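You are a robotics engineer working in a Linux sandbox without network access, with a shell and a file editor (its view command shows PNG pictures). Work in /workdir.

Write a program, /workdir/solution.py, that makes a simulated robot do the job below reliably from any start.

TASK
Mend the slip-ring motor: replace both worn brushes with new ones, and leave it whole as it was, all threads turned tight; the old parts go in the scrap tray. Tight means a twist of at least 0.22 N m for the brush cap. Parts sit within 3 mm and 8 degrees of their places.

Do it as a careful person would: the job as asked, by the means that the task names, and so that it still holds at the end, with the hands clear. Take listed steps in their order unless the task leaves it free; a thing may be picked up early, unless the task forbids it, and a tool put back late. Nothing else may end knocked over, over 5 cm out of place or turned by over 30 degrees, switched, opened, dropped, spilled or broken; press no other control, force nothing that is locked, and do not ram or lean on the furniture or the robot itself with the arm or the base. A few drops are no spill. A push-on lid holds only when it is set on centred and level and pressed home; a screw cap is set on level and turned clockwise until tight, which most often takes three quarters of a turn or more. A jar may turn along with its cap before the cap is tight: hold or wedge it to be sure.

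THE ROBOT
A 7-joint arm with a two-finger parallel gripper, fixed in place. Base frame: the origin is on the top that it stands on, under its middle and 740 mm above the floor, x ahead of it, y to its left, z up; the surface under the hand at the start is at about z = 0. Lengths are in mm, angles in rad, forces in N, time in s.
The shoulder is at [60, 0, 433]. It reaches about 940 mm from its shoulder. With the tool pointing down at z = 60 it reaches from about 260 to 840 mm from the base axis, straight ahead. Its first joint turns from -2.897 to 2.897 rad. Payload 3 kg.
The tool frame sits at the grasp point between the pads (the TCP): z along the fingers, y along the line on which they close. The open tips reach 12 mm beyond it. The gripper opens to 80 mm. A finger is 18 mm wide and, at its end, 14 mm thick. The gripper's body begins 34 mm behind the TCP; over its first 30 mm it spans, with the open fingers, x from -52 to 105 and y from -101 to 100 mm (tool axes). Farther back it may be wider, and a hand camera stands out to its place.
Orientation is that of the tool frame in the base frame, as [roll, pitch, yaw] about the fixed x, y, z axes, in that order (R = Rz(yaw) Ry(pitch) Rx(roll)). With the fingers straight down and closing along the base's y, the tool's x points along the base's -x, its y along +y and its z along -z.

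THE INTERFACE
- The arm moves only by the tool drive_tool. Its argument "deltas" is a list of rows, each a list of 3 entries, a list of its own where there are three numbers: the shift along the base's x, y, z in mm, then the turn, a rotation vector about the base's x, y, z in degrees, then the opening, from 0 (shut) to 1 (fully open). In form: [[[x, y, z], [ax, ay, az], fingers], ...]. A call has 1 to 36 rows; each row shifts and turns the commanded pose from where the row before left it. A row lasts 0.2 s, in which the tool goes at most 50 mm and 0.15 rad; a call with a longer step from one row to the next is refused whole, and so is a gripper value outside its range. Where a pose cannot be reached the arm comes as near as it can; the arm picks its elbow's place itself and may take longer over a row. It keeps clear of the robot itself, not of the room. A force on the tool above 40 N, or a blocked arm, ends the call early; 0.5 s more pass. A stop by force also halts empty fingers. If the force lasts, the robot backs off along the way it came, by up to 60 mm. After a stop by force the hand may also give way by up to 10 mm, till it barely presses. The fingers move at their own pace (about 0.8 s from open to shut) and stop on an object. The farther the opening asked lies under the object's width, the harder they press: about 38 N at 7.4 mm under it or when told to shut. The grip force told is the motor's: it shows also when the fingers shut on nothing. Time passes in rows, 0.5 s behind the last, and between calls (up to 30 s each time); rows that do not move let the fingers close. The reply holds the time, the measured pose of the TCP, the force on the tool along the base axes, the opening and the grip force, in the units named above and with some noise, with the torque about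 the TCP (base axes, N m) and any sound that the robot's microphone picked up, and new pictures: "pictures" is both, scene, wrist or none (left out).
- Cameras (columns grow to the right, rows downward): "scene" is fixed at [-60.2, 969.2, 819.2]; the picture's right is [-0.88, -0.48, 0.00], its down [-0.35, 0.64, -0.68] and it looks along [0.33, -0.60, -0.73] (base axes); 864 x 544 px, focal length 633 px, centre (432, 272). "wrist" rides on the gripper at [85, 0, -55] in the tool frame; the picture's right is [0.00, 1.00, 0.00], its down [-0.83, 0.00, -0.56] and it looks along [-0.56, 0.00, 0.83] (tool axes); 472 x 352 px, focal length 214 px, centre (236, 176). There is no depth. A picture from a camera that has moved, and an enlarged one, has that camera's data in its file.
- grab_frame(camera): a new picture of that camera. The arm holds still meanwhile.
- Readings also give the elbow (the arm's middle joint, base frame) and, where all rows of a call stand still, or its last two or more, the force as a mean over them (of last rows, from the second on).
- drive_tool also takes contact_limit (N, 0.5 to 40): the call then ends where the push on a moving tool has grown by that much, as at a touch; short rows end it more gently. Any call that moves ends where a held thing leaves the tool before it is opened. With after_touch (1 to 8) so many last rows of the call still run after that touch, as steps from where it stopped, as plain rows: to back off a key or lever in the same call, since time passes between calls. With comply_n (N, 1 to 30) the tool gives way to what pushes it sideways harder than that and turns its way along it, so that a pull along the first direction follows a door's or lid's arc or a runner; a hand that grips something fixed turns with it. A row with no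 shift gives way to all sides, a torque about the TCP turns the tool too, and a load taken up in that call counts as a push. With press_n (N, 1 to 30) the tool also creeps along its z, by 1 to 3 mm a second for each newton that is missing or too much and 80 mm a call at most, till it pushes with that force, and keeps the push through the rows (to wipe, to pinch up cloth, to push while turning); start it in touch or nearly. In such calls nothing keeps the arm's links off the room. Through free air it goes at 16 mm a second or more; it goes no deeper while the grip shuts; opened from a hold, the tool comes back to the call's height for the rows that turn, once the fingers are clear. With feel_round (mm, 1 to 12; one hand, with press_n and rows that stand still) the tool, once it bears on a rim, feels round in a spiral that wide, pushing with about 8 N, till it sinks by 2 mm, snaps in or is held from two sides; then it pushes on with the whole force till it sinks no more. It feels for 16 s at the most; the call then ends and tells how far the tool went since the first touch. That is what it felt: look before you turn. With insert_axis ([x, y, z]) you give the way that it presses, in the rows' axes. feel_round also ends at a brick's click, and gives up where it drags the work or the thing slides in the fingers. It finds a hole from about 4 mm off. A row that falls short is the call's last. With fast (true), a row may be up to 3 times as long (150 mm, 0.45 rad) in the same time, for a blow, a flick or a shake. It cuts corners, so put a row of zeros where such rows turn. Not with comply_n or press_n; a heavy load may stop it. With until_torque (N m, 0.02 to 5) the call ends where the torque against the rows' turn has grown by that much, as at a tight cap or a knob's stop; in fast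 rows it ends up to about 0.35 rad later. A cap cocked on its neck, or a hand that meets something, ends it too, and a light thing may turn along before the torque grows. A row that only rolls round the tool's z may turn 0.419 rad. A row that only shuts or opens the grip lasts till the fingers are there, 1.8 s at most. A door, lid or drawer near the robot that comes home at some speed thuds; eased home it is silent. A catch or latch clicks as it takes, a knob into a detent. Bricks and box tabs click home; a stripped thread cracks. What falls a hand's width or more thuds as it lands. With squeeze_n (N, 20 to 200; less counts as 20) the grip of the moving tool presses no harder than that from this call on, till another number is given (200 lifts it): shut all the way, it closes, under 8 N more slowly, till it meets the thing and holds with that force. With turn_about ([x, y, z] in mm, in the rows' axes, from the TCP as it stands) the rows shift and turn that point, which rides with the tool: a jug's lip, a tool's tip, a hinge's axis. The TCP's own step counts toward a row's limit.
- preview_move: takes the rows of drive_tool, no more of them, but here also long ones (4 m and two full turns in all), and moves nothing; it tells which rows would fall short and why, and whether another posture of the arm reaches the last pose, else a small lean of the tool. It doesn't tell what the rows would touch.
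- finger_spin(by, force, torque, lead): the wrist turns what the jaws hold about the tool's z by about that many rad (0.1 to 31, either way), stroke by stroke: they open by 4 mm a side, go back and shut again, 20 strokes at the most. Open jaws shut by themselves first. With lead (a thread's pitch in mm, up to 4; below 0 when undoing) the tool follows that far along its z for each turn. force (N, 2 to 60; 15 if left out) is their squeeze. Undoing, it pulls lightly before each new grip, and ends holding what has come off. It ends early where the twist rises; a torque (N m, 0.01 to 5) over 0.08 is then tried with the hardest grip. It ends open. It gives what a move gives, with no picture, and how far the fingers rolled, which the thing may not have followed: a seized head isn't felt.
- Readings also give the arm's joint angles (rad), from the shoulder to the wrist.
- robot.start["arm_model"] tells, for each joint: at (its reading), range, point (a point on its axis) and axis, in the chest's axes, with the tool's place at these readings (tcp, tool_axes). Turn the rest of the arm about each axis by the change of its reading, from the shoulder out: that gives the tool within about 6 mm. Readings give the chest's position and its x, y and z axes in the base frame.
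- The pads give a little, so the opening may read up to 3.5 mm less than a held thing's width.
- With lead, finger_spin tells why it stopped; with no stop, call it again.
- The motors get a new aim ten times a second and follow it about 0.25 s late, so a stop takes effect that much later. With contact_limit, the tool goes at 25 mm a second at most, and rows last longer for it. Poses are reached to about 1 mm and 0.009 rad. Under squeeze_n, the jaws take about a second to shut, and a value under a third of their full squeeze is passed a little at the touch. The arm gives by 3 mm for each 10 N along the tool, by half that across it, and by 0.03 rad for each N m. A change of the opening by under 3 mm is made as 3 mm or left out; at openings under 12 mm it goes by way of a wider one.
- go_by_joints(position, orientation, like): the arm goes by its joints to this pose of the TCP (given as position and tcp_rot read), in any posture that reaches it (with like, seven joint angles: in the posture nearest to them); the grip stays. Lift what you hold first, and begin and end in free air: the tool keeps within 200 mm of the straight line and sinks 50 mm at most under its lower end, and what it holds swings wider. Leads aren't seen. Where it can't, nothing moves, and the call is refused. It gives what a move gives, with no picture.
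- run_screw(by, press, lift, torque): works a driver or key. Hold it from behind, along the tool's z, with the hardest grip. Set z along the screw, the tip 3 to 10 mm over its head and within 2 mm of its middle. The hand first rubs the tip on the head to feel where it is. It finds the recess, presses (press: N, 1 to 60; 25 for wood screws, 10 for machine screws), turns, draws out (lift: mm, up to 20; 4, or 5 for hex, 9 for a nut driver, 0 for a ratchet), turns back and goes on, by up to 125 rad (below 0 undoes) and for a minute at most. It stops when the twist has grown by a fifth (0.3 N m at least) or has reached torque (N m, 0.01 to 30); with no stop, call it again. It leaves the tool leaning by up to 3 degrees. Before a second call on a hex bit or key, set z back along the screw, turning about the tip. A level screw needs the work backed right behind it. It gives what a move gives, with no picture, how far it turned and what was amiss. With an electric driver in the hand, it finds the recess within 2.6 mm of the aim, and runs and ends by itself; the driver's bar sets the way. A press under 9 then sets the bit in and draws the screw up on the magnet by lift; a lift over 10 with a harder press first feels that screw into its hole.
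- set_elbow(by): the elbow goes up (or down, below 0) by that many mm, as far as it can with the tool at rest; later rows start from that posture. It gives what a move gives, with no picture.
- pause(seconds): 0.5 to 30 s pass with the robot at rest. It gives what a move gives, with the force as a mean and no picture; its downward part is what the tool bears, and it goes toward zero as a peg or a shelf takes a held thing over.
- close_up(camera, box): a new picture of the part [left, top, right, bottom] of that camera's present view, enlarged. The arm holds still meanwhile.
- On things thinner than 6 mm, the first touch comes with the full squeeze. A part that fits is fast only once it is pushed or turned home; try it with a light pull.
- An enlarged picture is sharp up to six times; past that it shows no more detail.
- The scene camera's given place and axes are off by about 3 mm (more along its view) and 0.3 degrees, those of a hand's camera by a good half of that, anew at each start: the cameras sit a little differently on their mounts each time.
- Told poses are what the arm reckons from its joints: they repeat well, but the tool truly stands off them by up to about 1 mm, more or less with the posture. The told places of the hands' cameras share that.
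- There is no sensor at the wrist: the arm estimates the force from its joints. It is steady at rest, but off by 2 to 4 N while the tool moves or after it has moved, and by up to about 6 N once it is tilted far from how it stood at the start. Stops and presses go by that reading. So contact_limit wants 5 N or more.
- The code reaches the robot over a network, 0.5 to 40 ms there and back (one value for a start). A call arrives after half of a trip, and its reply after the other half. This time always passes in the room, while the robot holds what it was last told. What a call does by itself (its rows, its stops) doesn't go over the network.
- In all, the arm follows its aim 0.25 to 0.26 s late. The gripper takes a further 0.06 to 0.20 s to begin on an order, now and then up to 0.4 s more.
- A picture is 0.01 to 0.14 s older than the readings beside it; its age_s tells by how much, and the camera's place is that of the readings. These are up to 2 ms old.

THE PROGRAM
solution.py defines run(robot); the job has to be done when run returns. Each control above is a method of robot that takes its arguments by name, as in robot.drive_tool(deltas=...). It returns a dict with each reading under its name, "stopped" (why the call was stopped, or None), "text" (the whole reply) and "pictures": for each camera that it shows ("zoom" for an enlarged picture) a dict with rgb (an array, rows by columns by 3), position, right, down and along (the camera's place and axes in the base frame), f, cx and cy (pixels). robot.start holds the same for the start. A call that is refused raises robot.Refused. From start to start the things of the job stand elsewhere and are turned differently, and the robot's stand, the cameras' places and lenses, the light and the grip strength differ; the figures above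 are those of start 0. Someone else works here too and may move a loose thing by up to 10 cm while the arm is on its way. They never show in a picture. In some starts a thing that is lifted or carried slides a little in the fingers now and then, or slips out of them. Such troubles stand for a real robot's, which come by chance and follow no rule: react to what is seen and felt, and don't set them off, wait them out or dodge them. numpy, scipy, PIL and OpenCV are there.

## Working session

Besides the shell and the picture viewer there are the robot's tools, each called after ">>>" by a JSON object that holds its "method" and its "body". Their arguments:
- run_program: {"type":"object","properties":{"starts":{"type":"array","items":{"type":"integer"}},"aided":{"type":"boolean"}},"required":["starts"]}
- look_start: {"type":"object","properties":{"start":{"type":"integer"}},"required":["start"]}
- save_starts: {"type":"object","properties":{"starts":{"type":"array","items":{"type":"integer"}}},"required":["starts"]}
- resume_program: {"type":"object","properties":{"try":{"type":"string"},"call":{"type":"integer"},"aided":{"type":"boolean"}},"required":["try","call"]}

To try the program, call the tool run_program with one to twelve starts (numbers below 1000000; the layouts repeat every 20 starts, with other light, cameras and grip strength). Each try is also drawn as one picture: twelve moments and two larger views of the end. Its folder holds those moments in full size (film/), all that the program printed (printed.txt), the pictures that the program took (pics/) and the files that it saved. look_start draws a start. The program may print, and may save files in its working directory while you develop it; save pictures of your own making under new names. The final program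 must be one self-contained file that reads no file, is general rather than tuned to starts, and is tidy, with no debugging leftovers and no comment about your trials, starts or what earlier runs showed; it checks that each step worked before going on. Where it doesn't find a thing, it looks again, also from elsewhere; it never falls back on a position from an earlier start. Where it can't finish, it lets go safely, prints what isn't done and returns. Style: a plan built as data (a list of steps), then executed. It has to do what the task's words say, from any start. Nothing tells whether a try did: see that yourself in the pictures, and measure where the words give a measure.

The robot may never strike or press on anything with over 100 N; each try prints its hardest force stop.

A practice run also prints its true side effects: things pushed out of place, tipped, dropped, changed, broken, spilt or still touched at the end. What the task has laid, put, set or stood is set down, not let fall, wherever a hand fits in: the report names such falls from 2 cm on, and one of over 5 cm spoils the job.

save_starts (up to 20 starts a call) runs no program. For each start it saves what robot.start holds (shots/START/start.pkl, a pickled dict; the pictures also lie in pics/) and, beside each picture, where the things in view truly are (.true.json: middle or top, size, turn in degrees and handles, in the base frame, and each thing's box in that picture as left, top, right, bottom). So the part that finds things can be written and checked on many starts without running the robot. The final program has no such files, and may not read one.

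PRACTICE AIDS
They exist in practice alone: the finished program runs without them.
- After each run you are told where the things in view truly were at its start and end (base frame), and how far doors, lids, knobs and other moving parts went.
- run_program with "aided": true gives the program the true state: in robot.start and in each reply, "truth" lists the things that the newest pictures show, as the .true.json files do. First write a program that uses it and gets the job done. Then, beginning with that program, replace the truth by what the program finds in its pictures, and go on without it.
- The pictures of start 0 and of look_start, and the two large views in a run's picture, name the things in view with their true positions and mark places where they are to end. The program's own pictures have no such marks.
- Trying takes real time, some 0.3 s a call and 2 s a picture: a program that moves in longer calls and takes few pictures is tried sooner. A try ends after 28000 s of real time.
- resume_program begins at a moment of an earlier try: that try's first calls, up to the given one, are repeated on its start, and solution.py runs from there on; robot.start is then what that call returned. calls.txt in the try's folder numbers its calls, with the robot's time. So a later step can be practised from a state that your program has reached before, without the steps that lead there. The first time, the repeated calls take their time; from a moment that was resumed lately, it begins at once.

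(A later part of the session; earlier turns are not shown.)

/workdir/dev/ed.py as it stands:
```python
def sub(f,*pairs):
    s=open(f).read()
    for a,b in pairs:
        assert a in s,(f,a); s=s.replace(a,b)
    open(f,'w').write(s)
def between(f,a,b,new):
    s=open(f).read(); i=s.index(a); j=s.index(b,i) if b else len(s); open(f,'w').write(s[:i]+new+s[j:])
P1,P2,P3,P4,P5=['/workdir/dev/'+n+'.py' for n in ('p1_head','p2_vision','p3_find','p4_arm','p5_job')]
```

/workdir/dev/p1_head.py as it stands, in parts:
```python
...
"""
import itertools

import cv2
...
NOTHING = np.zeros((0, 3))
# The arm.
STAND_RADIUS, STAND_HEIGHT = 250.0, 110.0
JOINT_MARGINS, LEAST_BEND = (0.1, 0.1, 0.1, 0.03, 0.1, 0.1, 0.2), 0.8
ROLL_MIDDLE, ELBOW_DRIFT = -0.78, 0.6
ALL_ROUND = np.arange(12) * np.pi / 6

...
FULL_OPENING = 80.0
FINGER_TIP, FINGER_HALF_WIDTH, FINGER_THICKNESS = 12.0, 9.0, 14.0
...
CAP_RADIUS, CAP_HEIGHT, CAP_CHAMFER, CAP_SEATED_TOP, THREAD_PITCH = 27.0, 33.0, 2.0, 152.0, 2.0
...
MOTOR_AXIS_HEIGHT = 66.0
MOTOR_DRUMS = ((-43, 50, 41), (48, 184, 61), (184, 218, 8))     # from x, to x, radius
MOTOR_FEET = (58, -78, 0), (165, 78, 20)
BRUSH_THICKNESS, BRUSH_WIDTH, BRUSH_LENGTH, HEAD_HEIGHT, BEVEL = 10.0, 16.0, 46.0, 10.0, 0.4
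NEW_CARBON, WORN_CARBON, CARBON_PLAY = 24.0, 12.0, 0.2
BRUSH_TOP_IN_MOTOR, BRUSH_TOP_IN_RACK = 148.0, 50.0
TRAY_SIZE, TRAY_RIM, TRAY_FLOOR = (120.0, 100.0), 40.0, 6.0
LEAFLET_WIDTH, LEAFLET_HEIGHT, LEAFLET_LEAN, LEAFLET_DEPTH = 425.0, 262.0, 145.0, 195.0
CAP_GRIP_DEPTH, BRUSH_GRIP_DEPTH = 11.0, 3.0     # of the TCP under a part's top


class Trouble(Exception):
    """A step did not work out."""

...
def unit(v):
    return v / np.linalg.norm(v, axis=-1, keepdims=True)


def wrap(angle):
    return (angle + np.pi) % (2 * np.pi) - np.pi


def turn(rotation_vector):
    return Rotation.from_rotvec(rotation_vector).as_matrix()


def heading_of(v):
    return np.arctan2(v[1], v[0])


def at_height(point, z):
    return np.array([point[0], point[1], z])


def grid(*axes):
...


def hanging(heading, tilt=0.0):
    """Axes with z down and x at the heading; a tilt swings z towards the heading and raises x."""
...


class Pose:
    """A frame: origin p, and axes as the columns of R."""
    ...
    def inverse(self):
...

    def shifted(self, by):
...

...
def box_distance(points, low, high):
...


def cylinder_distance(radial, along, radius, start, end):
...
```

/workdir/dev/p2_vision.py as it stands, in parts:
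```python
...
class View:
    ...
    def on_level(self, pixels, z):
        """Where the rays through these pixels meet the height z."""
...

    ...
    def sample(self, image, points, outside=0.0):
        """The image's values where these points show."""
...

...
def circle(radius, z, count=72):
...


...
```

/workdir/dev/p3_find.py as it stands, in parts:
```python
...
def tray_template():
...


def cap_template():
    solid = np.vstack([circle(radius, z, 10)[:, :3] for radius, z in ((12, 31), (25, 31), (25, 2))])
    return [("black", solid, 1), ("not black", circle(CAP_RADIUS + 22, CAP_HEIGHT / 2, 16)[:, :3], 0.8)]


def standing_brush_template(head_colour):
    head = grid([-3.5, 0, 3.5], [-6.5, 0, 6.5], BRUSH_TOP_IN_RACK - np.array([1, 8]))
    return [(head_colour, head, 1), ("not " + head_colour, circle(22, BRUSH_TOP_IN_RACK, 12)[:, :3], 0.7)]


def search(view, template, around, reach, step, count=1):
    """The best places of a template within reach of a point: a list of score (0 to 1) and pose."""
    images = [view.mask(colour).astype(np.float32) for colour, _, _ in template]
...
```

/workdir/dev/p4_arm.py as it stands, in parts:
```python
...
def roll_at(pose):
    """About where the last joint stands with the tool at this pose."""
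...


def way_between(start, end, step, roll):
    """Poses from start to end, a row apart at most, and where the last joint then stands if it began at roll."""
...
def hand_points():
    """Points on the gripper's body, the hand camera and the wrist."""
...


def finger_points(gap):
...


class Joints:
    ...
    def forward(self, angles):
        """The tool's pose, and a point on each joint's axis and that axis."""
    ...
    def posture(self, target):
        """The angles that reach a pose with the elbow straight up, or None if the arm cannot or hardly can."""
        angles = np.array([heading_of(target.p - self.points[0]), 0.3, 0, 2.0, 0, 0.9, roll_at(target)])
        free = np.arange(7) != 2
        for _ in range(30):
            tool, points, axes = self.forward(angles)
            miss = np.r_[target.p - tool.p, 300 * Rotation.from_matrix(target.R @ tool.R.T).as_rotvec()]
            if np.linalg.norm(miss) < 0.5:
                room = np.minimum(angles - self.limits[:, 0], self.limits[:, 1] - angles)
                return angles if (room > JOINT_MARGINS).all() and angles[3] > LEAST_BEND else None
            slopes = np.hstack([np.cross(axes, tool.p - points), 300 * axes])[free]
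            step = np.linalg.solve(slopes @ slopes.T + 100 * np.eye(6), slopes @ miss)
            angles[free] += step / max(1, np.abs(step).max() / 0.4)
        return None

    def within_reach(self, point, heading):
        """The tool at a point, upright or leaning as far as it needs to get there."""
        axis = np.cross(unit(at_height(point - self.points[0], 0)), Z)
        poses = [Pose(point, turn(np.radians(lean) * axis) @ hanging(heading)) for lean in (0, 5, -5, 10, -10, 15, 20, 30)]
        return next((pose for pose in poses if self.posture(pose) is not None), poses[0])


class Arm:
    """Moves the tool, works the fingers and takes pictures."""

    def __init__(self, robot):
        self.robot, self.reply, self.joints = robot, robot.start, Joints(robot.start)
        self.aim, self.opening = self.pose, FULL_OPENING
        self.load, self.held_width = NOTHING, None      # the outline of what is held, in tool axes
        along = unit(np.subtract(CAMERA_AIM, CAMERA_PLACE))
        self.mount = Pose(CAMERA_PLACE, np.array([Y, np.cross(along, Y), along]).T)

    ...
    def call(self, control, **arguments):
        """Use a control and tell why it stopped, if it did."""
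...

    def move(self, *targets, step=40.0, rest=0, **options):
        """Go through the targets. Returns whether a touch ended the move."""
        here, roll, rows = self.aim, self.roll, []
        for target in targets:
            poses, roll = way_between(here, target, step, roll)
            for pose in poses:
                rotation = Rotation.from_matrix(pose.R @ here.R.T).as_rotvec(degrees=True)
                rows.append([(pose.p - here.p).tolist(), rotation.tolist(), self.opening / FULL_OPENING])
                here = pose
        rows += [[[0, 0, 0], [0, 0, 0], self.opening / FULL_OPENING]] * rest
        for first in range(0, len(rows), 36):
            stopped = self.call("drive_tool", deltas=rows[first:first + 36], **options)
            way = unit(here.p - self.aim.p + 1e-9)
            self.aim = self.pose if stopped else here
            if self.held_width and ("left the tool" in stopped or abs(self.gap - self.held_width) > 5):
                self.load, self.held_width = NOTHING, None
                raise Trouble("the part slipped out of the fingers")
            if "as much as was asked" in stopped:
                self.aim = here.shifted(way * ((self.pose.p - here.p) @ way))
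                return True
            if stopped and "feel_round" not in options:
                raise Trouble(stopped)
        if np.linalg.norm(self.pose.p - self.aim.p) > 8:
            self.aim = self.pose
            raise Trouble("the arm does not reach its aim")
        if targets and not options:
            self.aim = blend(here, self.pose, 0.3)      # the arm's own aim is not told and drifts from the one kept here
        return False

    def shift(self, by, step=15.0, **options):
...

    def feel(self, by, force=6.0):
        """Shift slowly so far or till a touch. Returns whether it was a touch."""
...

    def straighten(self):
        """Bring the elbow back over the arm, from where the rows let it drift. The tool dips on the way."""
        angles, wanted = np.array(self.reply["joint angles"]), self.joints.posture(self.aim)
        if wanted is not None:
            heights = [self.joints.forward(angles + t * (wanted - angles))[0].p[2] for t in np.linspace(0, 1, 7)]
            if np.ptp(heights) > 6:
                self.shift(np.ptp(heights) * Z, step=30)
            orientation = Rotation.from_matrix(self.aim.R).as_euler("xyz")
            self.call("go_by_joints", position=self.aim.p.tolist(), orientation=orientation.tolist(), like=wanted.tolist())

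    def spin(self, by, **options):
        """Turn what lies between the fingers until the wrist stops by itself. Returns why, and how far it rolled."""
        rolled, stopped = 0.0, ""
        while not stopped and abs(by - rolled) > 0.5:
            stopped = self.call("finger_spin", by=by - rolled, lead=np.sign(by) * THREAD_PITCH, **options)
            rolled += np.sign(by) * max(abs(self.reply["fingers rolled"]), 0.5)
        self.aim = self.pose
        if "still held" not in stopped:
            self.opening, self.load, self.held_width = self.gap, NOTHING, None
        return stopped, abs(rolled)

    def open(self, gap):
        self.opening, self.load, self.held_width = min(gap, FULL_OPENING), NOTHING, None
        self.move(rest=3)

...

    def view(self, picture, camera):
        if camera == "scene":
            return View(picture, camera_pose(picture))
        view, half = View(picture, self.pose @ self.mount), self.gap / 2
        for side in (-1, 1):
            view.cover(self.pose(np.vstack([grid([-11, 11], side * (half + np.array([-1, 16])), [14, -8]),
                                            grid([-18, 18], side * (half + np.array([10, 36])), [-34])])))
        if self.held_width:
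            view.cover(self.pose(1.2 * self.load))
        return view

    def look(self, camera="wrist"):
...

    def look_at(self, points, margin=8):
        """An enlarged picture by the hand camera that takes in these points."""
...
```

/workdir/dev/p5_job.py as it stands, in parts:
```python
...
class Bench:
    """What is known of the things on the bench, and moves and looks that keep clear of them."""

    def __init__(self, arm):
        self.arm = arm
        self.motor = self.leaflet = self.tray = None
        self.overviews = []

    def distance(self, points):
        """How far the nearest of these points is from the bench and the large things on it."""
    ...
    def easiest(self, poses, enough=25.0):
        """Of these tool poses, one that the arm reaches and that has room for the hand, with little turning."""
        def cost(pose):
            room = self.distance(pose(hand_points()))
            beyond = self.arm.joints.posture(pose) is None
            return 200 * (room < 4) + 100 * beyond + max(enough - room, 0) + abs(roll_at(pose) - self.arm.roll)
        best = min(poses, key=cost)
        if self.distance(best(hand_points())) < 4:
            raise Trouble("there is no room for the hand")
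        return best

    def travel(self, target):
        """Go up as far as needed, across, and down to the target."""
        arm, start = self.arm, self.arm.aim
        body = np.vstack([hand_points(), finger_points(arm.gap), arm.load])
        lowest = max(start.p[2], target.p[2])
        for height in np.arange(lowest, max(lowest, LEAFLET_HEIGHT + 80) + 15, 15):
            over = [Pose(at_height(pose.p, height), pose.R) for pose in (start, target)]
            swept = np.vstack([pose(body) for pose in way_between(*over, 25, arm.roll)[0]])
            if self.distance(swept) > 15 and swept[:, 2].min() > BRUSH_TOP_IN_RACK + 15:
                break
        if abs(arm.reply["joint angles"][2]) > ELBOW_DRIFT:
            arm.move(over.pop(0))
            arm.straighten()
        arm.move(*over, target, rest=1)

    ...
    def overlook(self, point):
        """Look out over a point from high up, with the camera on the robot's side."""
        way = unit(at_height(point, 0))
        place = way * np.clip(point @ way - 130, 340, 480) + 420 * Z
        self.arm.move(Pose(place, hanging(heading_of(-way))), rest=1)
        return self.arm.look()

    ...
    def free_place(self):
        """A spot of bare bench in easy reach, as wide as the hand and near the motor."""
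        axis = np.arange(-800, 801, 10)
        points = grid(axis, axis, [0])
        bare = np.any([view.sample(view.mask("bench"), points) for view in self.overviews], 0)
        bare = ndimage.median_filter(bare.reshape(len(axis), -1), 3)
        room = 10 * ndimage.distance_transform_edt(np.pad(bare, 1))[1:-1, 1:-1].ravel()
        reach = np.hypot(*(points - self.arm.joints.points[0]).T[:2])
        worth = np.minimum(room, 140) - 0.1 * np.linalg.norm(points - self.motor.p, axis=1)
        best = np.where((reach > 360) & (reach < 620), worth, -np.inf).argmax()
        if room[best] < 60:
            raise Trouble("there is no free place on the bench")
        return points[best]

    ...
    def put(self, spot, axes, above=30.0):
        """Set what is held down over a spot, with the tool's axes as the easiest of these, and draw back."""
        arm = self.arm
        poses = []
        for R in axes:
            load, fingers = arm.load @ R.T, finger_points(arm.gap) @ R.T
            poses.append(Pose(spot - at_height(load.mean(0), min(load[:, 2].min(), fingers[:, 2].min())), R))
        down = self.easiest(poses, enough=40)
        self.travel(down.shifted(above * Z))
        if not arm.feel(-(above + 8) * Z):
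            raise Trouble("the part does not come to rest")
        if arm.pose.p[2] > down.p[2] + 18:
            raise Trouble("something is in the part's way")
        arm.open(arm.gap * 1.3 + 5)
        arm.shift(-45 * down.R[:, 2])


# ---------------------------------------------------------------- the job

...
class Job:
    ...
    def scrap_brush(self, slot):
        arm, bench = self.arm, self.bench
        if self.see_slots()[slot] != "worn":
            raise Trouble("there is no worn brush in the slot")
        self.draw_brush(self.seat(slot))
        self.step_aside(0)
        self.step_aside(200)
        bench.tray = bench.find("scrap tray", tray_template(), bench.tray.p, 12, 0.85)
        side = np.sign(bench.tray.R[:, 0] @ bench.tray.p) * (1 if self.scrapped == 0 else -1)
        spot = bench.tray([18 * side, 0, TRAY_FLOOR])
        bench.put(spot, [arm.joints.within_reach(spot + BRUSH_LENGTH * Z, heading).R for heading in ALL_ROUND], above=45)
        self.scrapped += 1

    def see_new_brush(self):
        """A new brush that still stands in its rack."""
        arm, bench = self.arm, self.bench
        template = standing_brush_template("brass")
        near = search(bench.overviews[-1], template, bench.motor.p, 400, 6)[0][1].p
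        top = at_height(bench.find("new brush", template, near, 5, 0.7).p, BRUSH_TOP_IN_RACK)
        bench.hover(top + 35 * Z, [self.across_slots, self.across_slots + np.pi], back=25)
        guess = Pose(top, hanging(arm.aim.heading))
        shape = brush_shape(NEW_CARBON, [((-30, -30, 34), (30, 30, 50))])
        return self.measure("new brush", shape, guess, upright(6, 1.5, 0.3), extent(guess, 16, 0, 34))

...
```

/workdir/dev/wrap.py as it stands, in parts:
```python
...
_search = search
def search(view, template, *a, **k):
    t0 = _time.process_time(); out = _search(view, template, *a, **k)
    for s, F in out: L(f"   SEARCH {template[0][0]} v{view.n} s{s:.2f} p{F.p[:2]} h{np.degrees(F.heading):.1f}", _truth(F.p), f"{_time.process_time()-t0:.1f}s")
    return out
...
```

```bash
cd /workdir; mkdir -p dev/bak; cp dev/p?_*.py dev/bak/; python3 - <<'E'
exec(open('dev/ed.py').read())
sub(P1,('''STAND_RADIUS, STAND_HEIGHT = 250.0, 110.0
JOINT_MARGINS, LEAST_BEND = (0.1, 0.1, 0.1, 0.03, 0.1, 0.1, 0.2), 0.8
ROLL_MIDDLE, ELBOW_DRIFT = -0.78, 0.6
''','''STAND_PLATE, TRUNK_RADIUS = ((-205, -135, 0), (145, 220, 105)), 95.0
JOINT_MARGINS, LEAST_BEND = (0.1, 0.1, 0.1, 0.03, 0.1, 0.1), 0.8
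ROLL_MIDDLE, ROLL_REACH, ELBOW_DRIFT = -0.78, 2.65, 0.6
'''),
('''CAP_GRIP_DEPTH, BRUSH_GRIP_DEPTH = 11.0, 3.0     # of the TCP under a part's top
''','''CAP_GRIP_DEPTH, BRUSH_GRIP_DEPTH = 11.0, 3.0     # of the TCP under a part's top
LYING_GRIP_TILT = np.radians(38)

ATTEMPTS = 5
'''))

between(P3,'def cap_template','def search','''def cap_template():
    solid = [circle(radius, z, 12)[:, :3] for radius in (12, CAP_RADIUS - 1.5) for z in (2, CAP_HEIGHT - 1)]
    return [("black", np.vstack(solid), 1)]


def brush_template(head_colour, carbon_length):
    head = grid([-4, 0, 4], [-7, 0, 7], [1, HEAD_HEIGHT - 1])
    carbon = grid([-3.8, 3.8], [-6.8, 0, 6.8], BRUSH_LENGTH - np.linspace(1, carbon_length - 1, 4))
    return [(head_colour, head, 1), ("carbon|" + head_colour, carbon, 1), ("carbon", carbon, 0.4)]


''')
open(P3,'a').write('''

def match(views, template, middles):
    """The pose in space that suits a template best, with its first colour at one of the middles: score and pose."""
    random, count = np.random.default_rng(0), 6000
    masks = [[view.mask(colour) for view in views] for colour, _, _ in template]
    middle = template[0][1].mean(0)
    places, axes = random.choice(middles, count), Rotation.from_quat(random.normal(size=(count, 4))).as_matrix()
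    for spread in 0.75 ** np.arange(10):
        places = places + spread * random.normal(0, 2.5, (count, 3))
        axes = turn(spread * random.normal(0, 0.35, (count, 3))) @ axes
        scores = np.ones(count)
        for images, (_, points, enough) in zip(masks, template):
            placed = places[:, None] + (points - middle) @ axes.transpose(0, 2, 1)
            shown = np.mean([view.sample(image, placed, 0.3) for view, image in zip(views, images)], 0)
            scores *= np.clip((shown * (placed[..., 2] > -0.5)).mean(1) / enough, 0.02, 1)
        best = np.argsort(-scores)[np.arange(count) % 150]
        places, axes = places[best], axes[best]
    return scores.max() ** (1 / len(template)), Pose(places[0] - axes[0] @ middle, axes[0])
''')

sub(P4,('''                room = np.minimum(angles - self.limits[:, 0], self.limits[:, 1] - angles)
                return angles if (room > JOINT_MARGINS).all() and angles[3] > LEAST_BEND else None''',
'''                room = np.minimum(angles - self.limits[:, 0], self.limits[:, 1] - angles)
                return angles if (room[:6] > JOINT_MARGINS).all() and angles[3] > LEAST_BEND else None'''),
('''        """The angles that reach a pose with the elbow straight up, or None if the arm cannot or hardly can."""''',
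'''        """The angles that reach a pose with the elbow straight up, or None if the first six cannot or hardly can."""'''))
between(P4,'    def within_reach','class Arm','''    def reaches(self, target):
        angles = self.posture(target)
        return angles is not None and abs(angles[6] - ROLL_MIDDLE) < ROLL_REACH

    def within_reach(self, target):
        """The pose, leaning to or from the robot as far as the arm needs to get there."""
        axis = np.cross(unit(at_height(target.p - self.points[0], 0)), Z)
        poses = (Pose(target.p, turn(np.radians(lean) * axis) @ target.R) for lean in sorted(range(-32, 33, 4), key=abs))
        return next((pose for pose in poses if self.posture(pose) is not None), target)


''')
sub(P4,('''        self.load, self.held_width = NOTHING, None      # the outline of what is held, in tool axes
''','''        self.held, self.held_width, self.load = None, 0.0, NOTHING      # a part, and its outline in tool axes
        self.left = collections.defaultdict(list)       # where each kind of part has left the fingers, latest first
'''),
('''            if self.held_width and ("left the tool" in stopped or abs(self.gap - self.held_width) > 5):
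                self.load, self.held_width = NOTHING, None
''','''            if self.held and ("left the tool" in stopped or abs(self.gap - self.held_width) > 5):
                self.part_with_load()
'''),
('''            self.opening, self.load, self.held_width = self.gap, NOTHING, None
''','''            self.opening = self.gap
            self.part_with_load()
'''),
("        if self.held_width:\n","        if self.held:\n"))
between(P4,'    def straighten','    def spin','''    def straighten(self):
        """Bring the elbow back over the arm, from where the rows let it drift. The tool strays on the way."""
        for _ in range(2):
            if not self.joints.reaches(self.aim):
                return
            angles, wanted = np.array(self.reply["joint angles"]), self.joints.posture(self.aim)
            way = np.array([self.joints.forward(angles + t * (wanted - angles))[0].p for t in np.linspace(0, 1, 7)])
            stray = np.linalg.norm(way - way[0], axis=1).max()
            if stray < 50:
                break
            self.call("set_elbow", by=200)
        else:
            return
        if stray > 10:
            self.shift(1.5 * stray * Z, step=30)
        orientation = Rotation.from_matrix(self.aim.R).as_euler("xyz")
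        with contextlib.suppress(self.robot.Refused):
            self.call("go_by_joints", position=self.aim.p.tolist(), orientation=orientation.tolist(), like=wanted.tolist())

''')
between(P4,'    def open(self','    def view(self','''    def part_with_load(self):
        if self.held:
            self.left[self.held].insert(0, self.pose(self.load.mean(0)))
        self.held, self.load = None, NOTHING

    def open(self, gap):
        self.opening = min(gap, FULL_OPENING)
        self.part_with_load()
        self.move(rest=3)

    def grip(self, part, outline, force=40.0):
        """Shut the fingers on a part with this outline."""
        load = self.pose.inverse()(outline)
        self.opening = 0.0
        self.move(rest=3, squeeze_n=force)
        if not 0.4 * np.ptp(load[:, 1]) < self.gap < np.ptp(load[:, 1]) + 8:
            raise Trouble(f"the fingers missed the {part.name}")
        self.held, self.held_width, self.load = part, self.gap, load

''')
sub(P1,('import itertools\n','import collections\nimport contextlib\nimport itertools\n'))
E
cat > dev/p5_bench.py <<'E'


# ---------------------------------------------------------------- the bench and getting about on it

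def extent(pose, radius, *heights):
    return pose(np.vstack([circle(radius, z, 16)[:, :3] for z in heights]))


class Part:
    """A kind of loose part: its colours, its outline, the area of its first colour, and where it is not sought."""

    def __init__(self, name, template, outline, area, not_at=()):
        self.name, self.template, self.outline, self.area = name, template, outline, area
        self.not_at = ("stand", "leaflet", *not_at)


BRUSH_OUTLINE = grid([-1, 1], [-1, 1], [0, 2]) * (BRUSH_THICKNESS, BRUSH_WIDTH, BRUSH_LENGTH) / 2
CAP = Part("cap", cap_template(), extent(Pose(0 * Z), CAP_RADIUS, 0, CAP_HEIGHT), 2400)
NEW_BRUSH = Part("new brush", brush_template("brass", NEW_CARBON), BRUSH_OUTLINE, 220, ["holder"])
WORN_BRUSH = Part("worn brush", brush_template("rust", WORN_CARBON), BRUSH_OUTLINE, 180, ["holder", "tray"])


class Bench:
    """What is known of the things on the bench, and moves and looks that keep clear of them."""

    AXIS = np.arange(-900, 901, 10)

    def __init__(self, arm):
        self.arm = arm
        self.motor = self.leaflet = self.tray = self.bare_around = None

    def gaps(self, points):
        """How far each point is from the bench and from each large thing on it."""
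        trunk = np.hypot(*(points - self.arm.joints.points[0]).T[:2]) - TRUNK_RADIUS
        gaps = {"bench": points[:, 2], "stand": np.minimum(box_distance(points, *STAND_PLATE), trunk)}
        if self.motor:
            x, y, z = (local := self.motor.inverse()(points)).T
            drums = [cylinder_distance(np.hypot(y, z - MOTOR_AXIS_HEIGHT), x, radius, start, end)
                     for start, end, radius in MOTOR_DRUMS]
            gaps["motor"] = np.min([*drums, box_distance(local, *MOTOR_FEET)], 0)
            gaps["holder"] = cylinder_distance(np.hypot(x, y), z, CAP_RADIUS, MOTOR_AXIS_HEIGHT, CAP_SEATED_TOP)
        if self.leaflet:
            local = self.leaflet.inverse()(points)
            block = box_distance(local, (-LEAFLET_WIDTH / 2, 0, 0), (LEAFLET_WIDTH / 2, LEAFLET_DEPTH, LEAFLET_HEIGHT))
            gaps["leaflet"] = np.maximum(block, local @ unit(np.array([0, -LEAFLET_HEIGHT, LEAFLET_LEAN])))
        if self.tray:
            half = np.array(TRAY_SIZE) / 2
            gaps["tray"] = box_distance(self.tray.inverse()(points), np.r_[-half, 0], np.r_[half, TRAY_RIM])
        return gaps

    def distance(self, points):
        return np.min(list(self.gaps(points).values()), 0)

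    def map_bare(self, views):
        """Note, for each place on the bench, how far around it the bench is bare."""
        points = grid(self.AXIS, self.AXIS, [0])
        bare = np.any([view.sample(view.mask("bench"), points) for view in views], 0)
        bare = ndimage.median_filter(bare.reshape(len(self.AXIS), -1), 3)
        self.bare_around = 10 * ndimage.distance_transform_edt(np.pad(bare, 1))[1:-1, 1:-1]

    def room(self, points):
        cells = np.rint((np.clip(points[..., :2], self.AXIS[0], self.AXIS[-1]) - self.AXIS[0]) / 10).astype(int)
        return self.bare_around[cells[..., 0], cells[..., 1]]

    def free_place(self, taken=()):
        """A spot of bare bench in easy reach, as wide as the hand, near the motor and off the places taken."""
        points = grid(self.AXIS, self.AXIS, [0])
        room = np.min([self.room(points), *[np.hypot(*(points - place).T[:2]) - CAP_RADIUS for place in taken]], 0)
        reach = np.hypot(*(points - self.arm.joints.points[0]).T[:2])
        worth = np.minimum(room, 140) - 0.1 * np.linalg.norm(points - self.motor.p, axis=1)
        best = np.where((reach > 360) & (reach < 620), worth, -np.inf).argmax()
        if room[best] < 50:
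            raise Trouble("there is no free place on the bench")
        return points[best]

    def easiest(self, poses, enough=25.0, costs=None):
        """Of these tool poses, one that the arm reaches and that has room for the hand, with little turning."""
        totals = np.zeros(len(poses)) if costs is None else np.array(costs, float)
        for index, pose in enumerate(poses):
            hand = pose(hand_points())
            room, over_clutter = self.distance(hand).min(), (self.room(hand[hand[:, 2] < 45]) < 15).any()
            totals[index] += 1000 * (room < 4) + 100 * (not self.arm.joints.reaches(pose)) + 20 * over_clutter
            totals[index] += max(enough - room, 0) + abs(roll_at(pose) - self.arm.roll)
        if totals.min() >= 1000:
            raise Trouble("there is no room for the hand")
        return poses[totals.argmin()]

    def travel(self, target):
        """Go up as far as needed, across, and down to the target."""
        arm, start = self.arm, self.arm.aim
        body = np.vstack([hand_points(), finger_points(arm.gap), arm.load])

        def leg(first, last):
            return [arm.joints.within_reach(pose) for pose in way_between(first, last, 33, arm.roll)[0]]

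        lowest = max(start.p[2], target.p[2])
        for height in np.arange(lowest, max(lowest, LEAFLET_HEIGHT + 80) + 15, 15):
            over = [Pose(at_height(pose.p, height), pose.R) for pose in (start, target)]
            across = leg(*over)
            swept = np.vstack([pose(body) for pose in across])
            if self.distance(swept).min() > 15 and swept[:, 2].min() > BRUSH_TOP_IN_RACK + 15:
                break
        up = leg(start, over[0])
        if abs(arm.reply["joint angles"][2]) > ELBOW_DRIFT:
            arm.move(*up)
            arm.straighten()
            up = up[-1:]
        arm.move(*up, *across, *leg(over[1], target)[:-1], target, rest=1)

    def hover(self, point, headings=ALL_ROUND, back=0.0):
        """Bring the tool over a point, or so far back from it that the camera looks more steeply down on it."""
        body = np.vstack([hand_points(), finger_points(self.arm.gap), self.arm.load])
        poses = []
        for heading in headings:
            for rise in range(0, 400, 10):
                pose = self.arm.joints.within_reach(Pose(point + turn(Z * heading) @ (-back, 0, rise), hanging(heading)))
                if self.distance(pose(body)).min() > 15:
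                    break
            poses.append(pose)
        self.travel(self.easiest(poses, enough=15, costs=[pose.p[2] / 10 for pose in poses]))

    def overlook(self, point):
        """Look out over a point from high up, with the camera on the robot's side."""
        way = unit(at_height(point, 0))
        place = way * np.clip(point @ way - 130, 340, 480) + 420 * Z
        self.arm.move(Pose(place, hanging(heading_of(-way))), rest=1)
        return self.arm.look()

    def lookouts(self, places):
        """Views from over these places and then from round about the motor, each with its place."""
        about = [self.motor(turn(Z * angle) @ (250, 0, 0) * (1, 0.7, 1) + 70 * X) for angle in ALL_ROUND[1::2]]
        for place in [*places, *about]:
            if self.gaps(at_height(place, 0)[None])["stand"][0] > 0 and np.hypot(*place[:2]) < 900:
                self.hover(at_height(place, 200), back=10)
                yield self.arm.look(), place

    def find_tray(self):
        for view, place in self.lookouts([self.tray.p]):
            score, tray = search(view, tray_template(), place, 240, 12)[0]
            if score > 0.85:
                self.tray = tray
                return
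        raise Trouble("the scrap tray is not found")

    def spots(self, view, part):
        """For each blob that may be such a part, the points of its ray where it may lie, close to what bears it."""
        mask = ndimage.binary_opening(view.mask(part.template[0][0]) & (view.blind == 0), np.ones((2, 2)))
        labels, count = ndimage.label(mask)
        for label in range(1, count + 1):
            pixels = np.argwhere(labels == label)[:, ::-1]
            ray = view.on_level(pixels.mean(0), np.arange(210, 1, -2.0)[:, None])
            hit = np.argmax(self.distance(ray) < 3)
            gaps = self.gaps(ray[hit:hit + 1])
            area = len(pixels) * ((ray[hit] - view.eye) @ view.axes[2] / view.focal) ** 2
            if 0.25 < area / part.area < 4 and min(gaps, key=gaps.get) not in part.not_at and np.hypot(*ray[hit, :2]) < 850:
                yield ray[max(hit - 28, 0):hit + 20]

    def look_from_two_sides(self, points):
        """Two enlarged pictures of these points, with nothing large in the way if that can be."""
        arm, middle, views = self.arm, points.mean(0), []
        rays = [np.linspace(middle, middle + turn(Z * heading) @ (60, 0, 140), 15)[3:] for heading in ALL_ROUND]
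        clear = np.minimum([self.distance(ray).min() for ray in rays], 15)
        for _ in range(2):
            self.hover(middle + 85 * Z, ALL_ROUND[clear > clear.max() - 5], back=25)
            views.append(arm.look_at(points))
            clear[np.abs(wrap(ALL_ROUND - arm.pose.heading)) < 1.8] -= 100
        return views

    def find(self, part, places):
        """Look for a loose part, whichever way it lies. Returns its rough pose and the pictures that show it."""
        tried = []
        for view, place in self.lookouts(places):
            for ray in sorted(self.spots(view, part), key=lambda ray: np.hypot(*(ray.mean(0) - place)[:2])):
                if all(np.linalg.norm(ray[-1] - other) > 25 for other in tried):
                    tried.append(ray[-1])
                    views = self.look_from_two_sides(np.vstack([extent(Pose(end), 45, 0) for end in ray[[0, -1]]]))
                    score, pose = match([view, *views], part.template, ray)
                    if score > 0.7:
                        return pose, views
        raise Trouble(f"the {part.name} is not found")

    def pick(self, part, pose, grasps, costs=None):
        """Grip a part by the easiest of the grasps."""
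        arm, outline = self.arm, pose(part.outline)
        grasp = self.easiest(grasps, costs=costs)
        way = grasp.R[:, 2]
        local = grasp.inverse()(outline)
        back = FINGER_TIP + 12 - local[:, 2].min()
        arm.open(np.abs(local[:, 1]).max() * 2.5 + 11)
        self.travel(grasp.shifted(-(back + 10) * way))
        arm.move(grasp.shifted(-back * way), step=10)
        if arm.feel(back * way) and (grasp.p - arm.pose.p) @ way > 4:
            raise Trouble(f"the fingers do not pass the {part.name}")
        arm.grip(part, outline)

    def put(self, spot, axes, above=30.0):
        """Set what is held down over a spot, with the tool's axes as the easiest of these, and draw back."""
        arm, poses = self.arm, []
        for R in axes:
            load, fingers = arm.load @ R.T, finger_points(arm.gap) @ R.T
            poses.append(Pose(spot - at_height(load.mean(0), min(load[:, 2].min(), fingers[:, 2].min())), R))
        down = self.easiest(poses, enough=40)
        self.travel(down.shifted(above * Z))
        if not arm.feel(-(above + 12) * Z):
            raise Trouble(f"the {arm.held.name} does not come to rest")
        if arm.pose.p[2] > down.p[2] + 18:
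            raise Trouble(f"something is in the way of the {arm.held.name}")
        arm.open(arm.gap * 1.3 + 6)
        arm.shift(-45 * down.R[:, 2])
E
mv dev/p5_job.py dev/p6_job.py
python3 - <<'E'
exec(open('/workdir/dev/ed.py').read())
open('/workdir/dev/ed.py','a').write("P5,P6='/workdir/dev/p5_bench.py','/workdir/dev/p6_job.py'\n")
s=open('/workdir/dev/p6_job.py').read(); i=s.index('# ---------------------------------------------------------------- the job')
open('/workdir/dev/p6_job.py','w').write('\n\n'+s[i:])
E
grep -h "in tool" runs/02[02]_*/log.txt | grep brush_shape | sed -E 's/.*moved//; s/\| .*//' | head -40
```

```text
[ 0.38 -0.    0.03] [ 0.22 -0.    0.  ] in tool [ 0.45 -0.15 -3.62] [0.09 0.01 0.04] 
[ 0.11 -0.    0.85] [-0.04  0.    0.  ] in tool [ 0.43 -0.24 -4.42] [0.21 0.21 0.33] 
[0.06 0.   0.6 ] [0.08 0.   0.  ] in tool [-0.37 -0.04 -4.11] [-0.03 -0.19 -0.13] 
[0.37 0.   0.29] [ 0.24  0.   -0.  ] in tool [ 0.5  -0.03 -3.5 ] [-0.09 -0.35 -0.24] 
[0.25 0.   0.47] [ 0.14 -0.    0.  ] in tool [ 0.02  0.01 -3.43] [-0.02 -0.25  0.06] 
[ 0.2 -0.   0.5] [ 0.03 -0.   -0.  ] in tool [ 0.06 -0.28 -3.77] [ 0.09  0.09 -0.09] 
[ 0.41 -0.    0.16] [-0.21  0.   -0.  ] in tool [-0.05 -0.35 -3.54] [-0.32  0.1  -0.15] 
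[ 0.39 -0.    0.03] [-0.03  0.   -0.  ] in tool [-0.05 -0.26 -3.3 ] [ 0.09  0.14 -0.11] 
[ 0.31 -0.    0.15] [ 0.1 -0.  -0. ] in tool [ 0.09 -0.08 -3.13] [-0.09 -0.38  0.08] 
[ 0.16 -0.    0.46] [ 0.28 -0.   -0.  ] in tool [ 0.27 -0.02 -3.69] [ 0.03 -0.28 -0.03] 
[-0.24 -0.    0.63] [ 0.12  0.   -0.  ] in tool [ 0.45  0.05 -3.99] [ 0.26 -0.12 -0.06] 
[ 0.34 -0.    0.03] [ 0.48 -0.   -0.  ] in tool [ 0.38 -0.13 -3.62] [-0.21 -0.6   0.1 ] 
[ 0.11 -0.    0.35] [ 0.5  0.  -0. ] in tool [ 0.13 -0.14 -3.56] [-0.09 -0.5  -0.01] 
[0.12 0.03 0.48] [ 0.08 -0.   -0.  ] in tool [-0.05 -0.13 -3.34] [-0.09 -0.36 -0.1 ] 
[0.17 0.   0.06] [-0.21  0.    0.01] in tool [-0.6  -0.26 -2.93] [ 0.09  0.21 -0.02] 
[0.47 0.02 0.26] [ 0.44 -0.   -0.02] in tool [-0.12  0.04 -3.75] [-0.09 -0.44  0.2 ] 
[0.24 0.02 0.22] [ 0.42  0.   -0.02] in tool [ 0.24  0.03 -3.85] [ 0.09 -0.25  0.3 ] 
[0.11 0.01 0.07] [ 0.16  0.   -0.01] in tool [-0.47 -0.25 -3.28] [ 0.03 -0.05 -0.01] 
[0.06 0.   0.04] [-0.1   0.    0.01] in tool [-0.59 -0.04 -3.02] [-0.09  0.1   0.07] 
```

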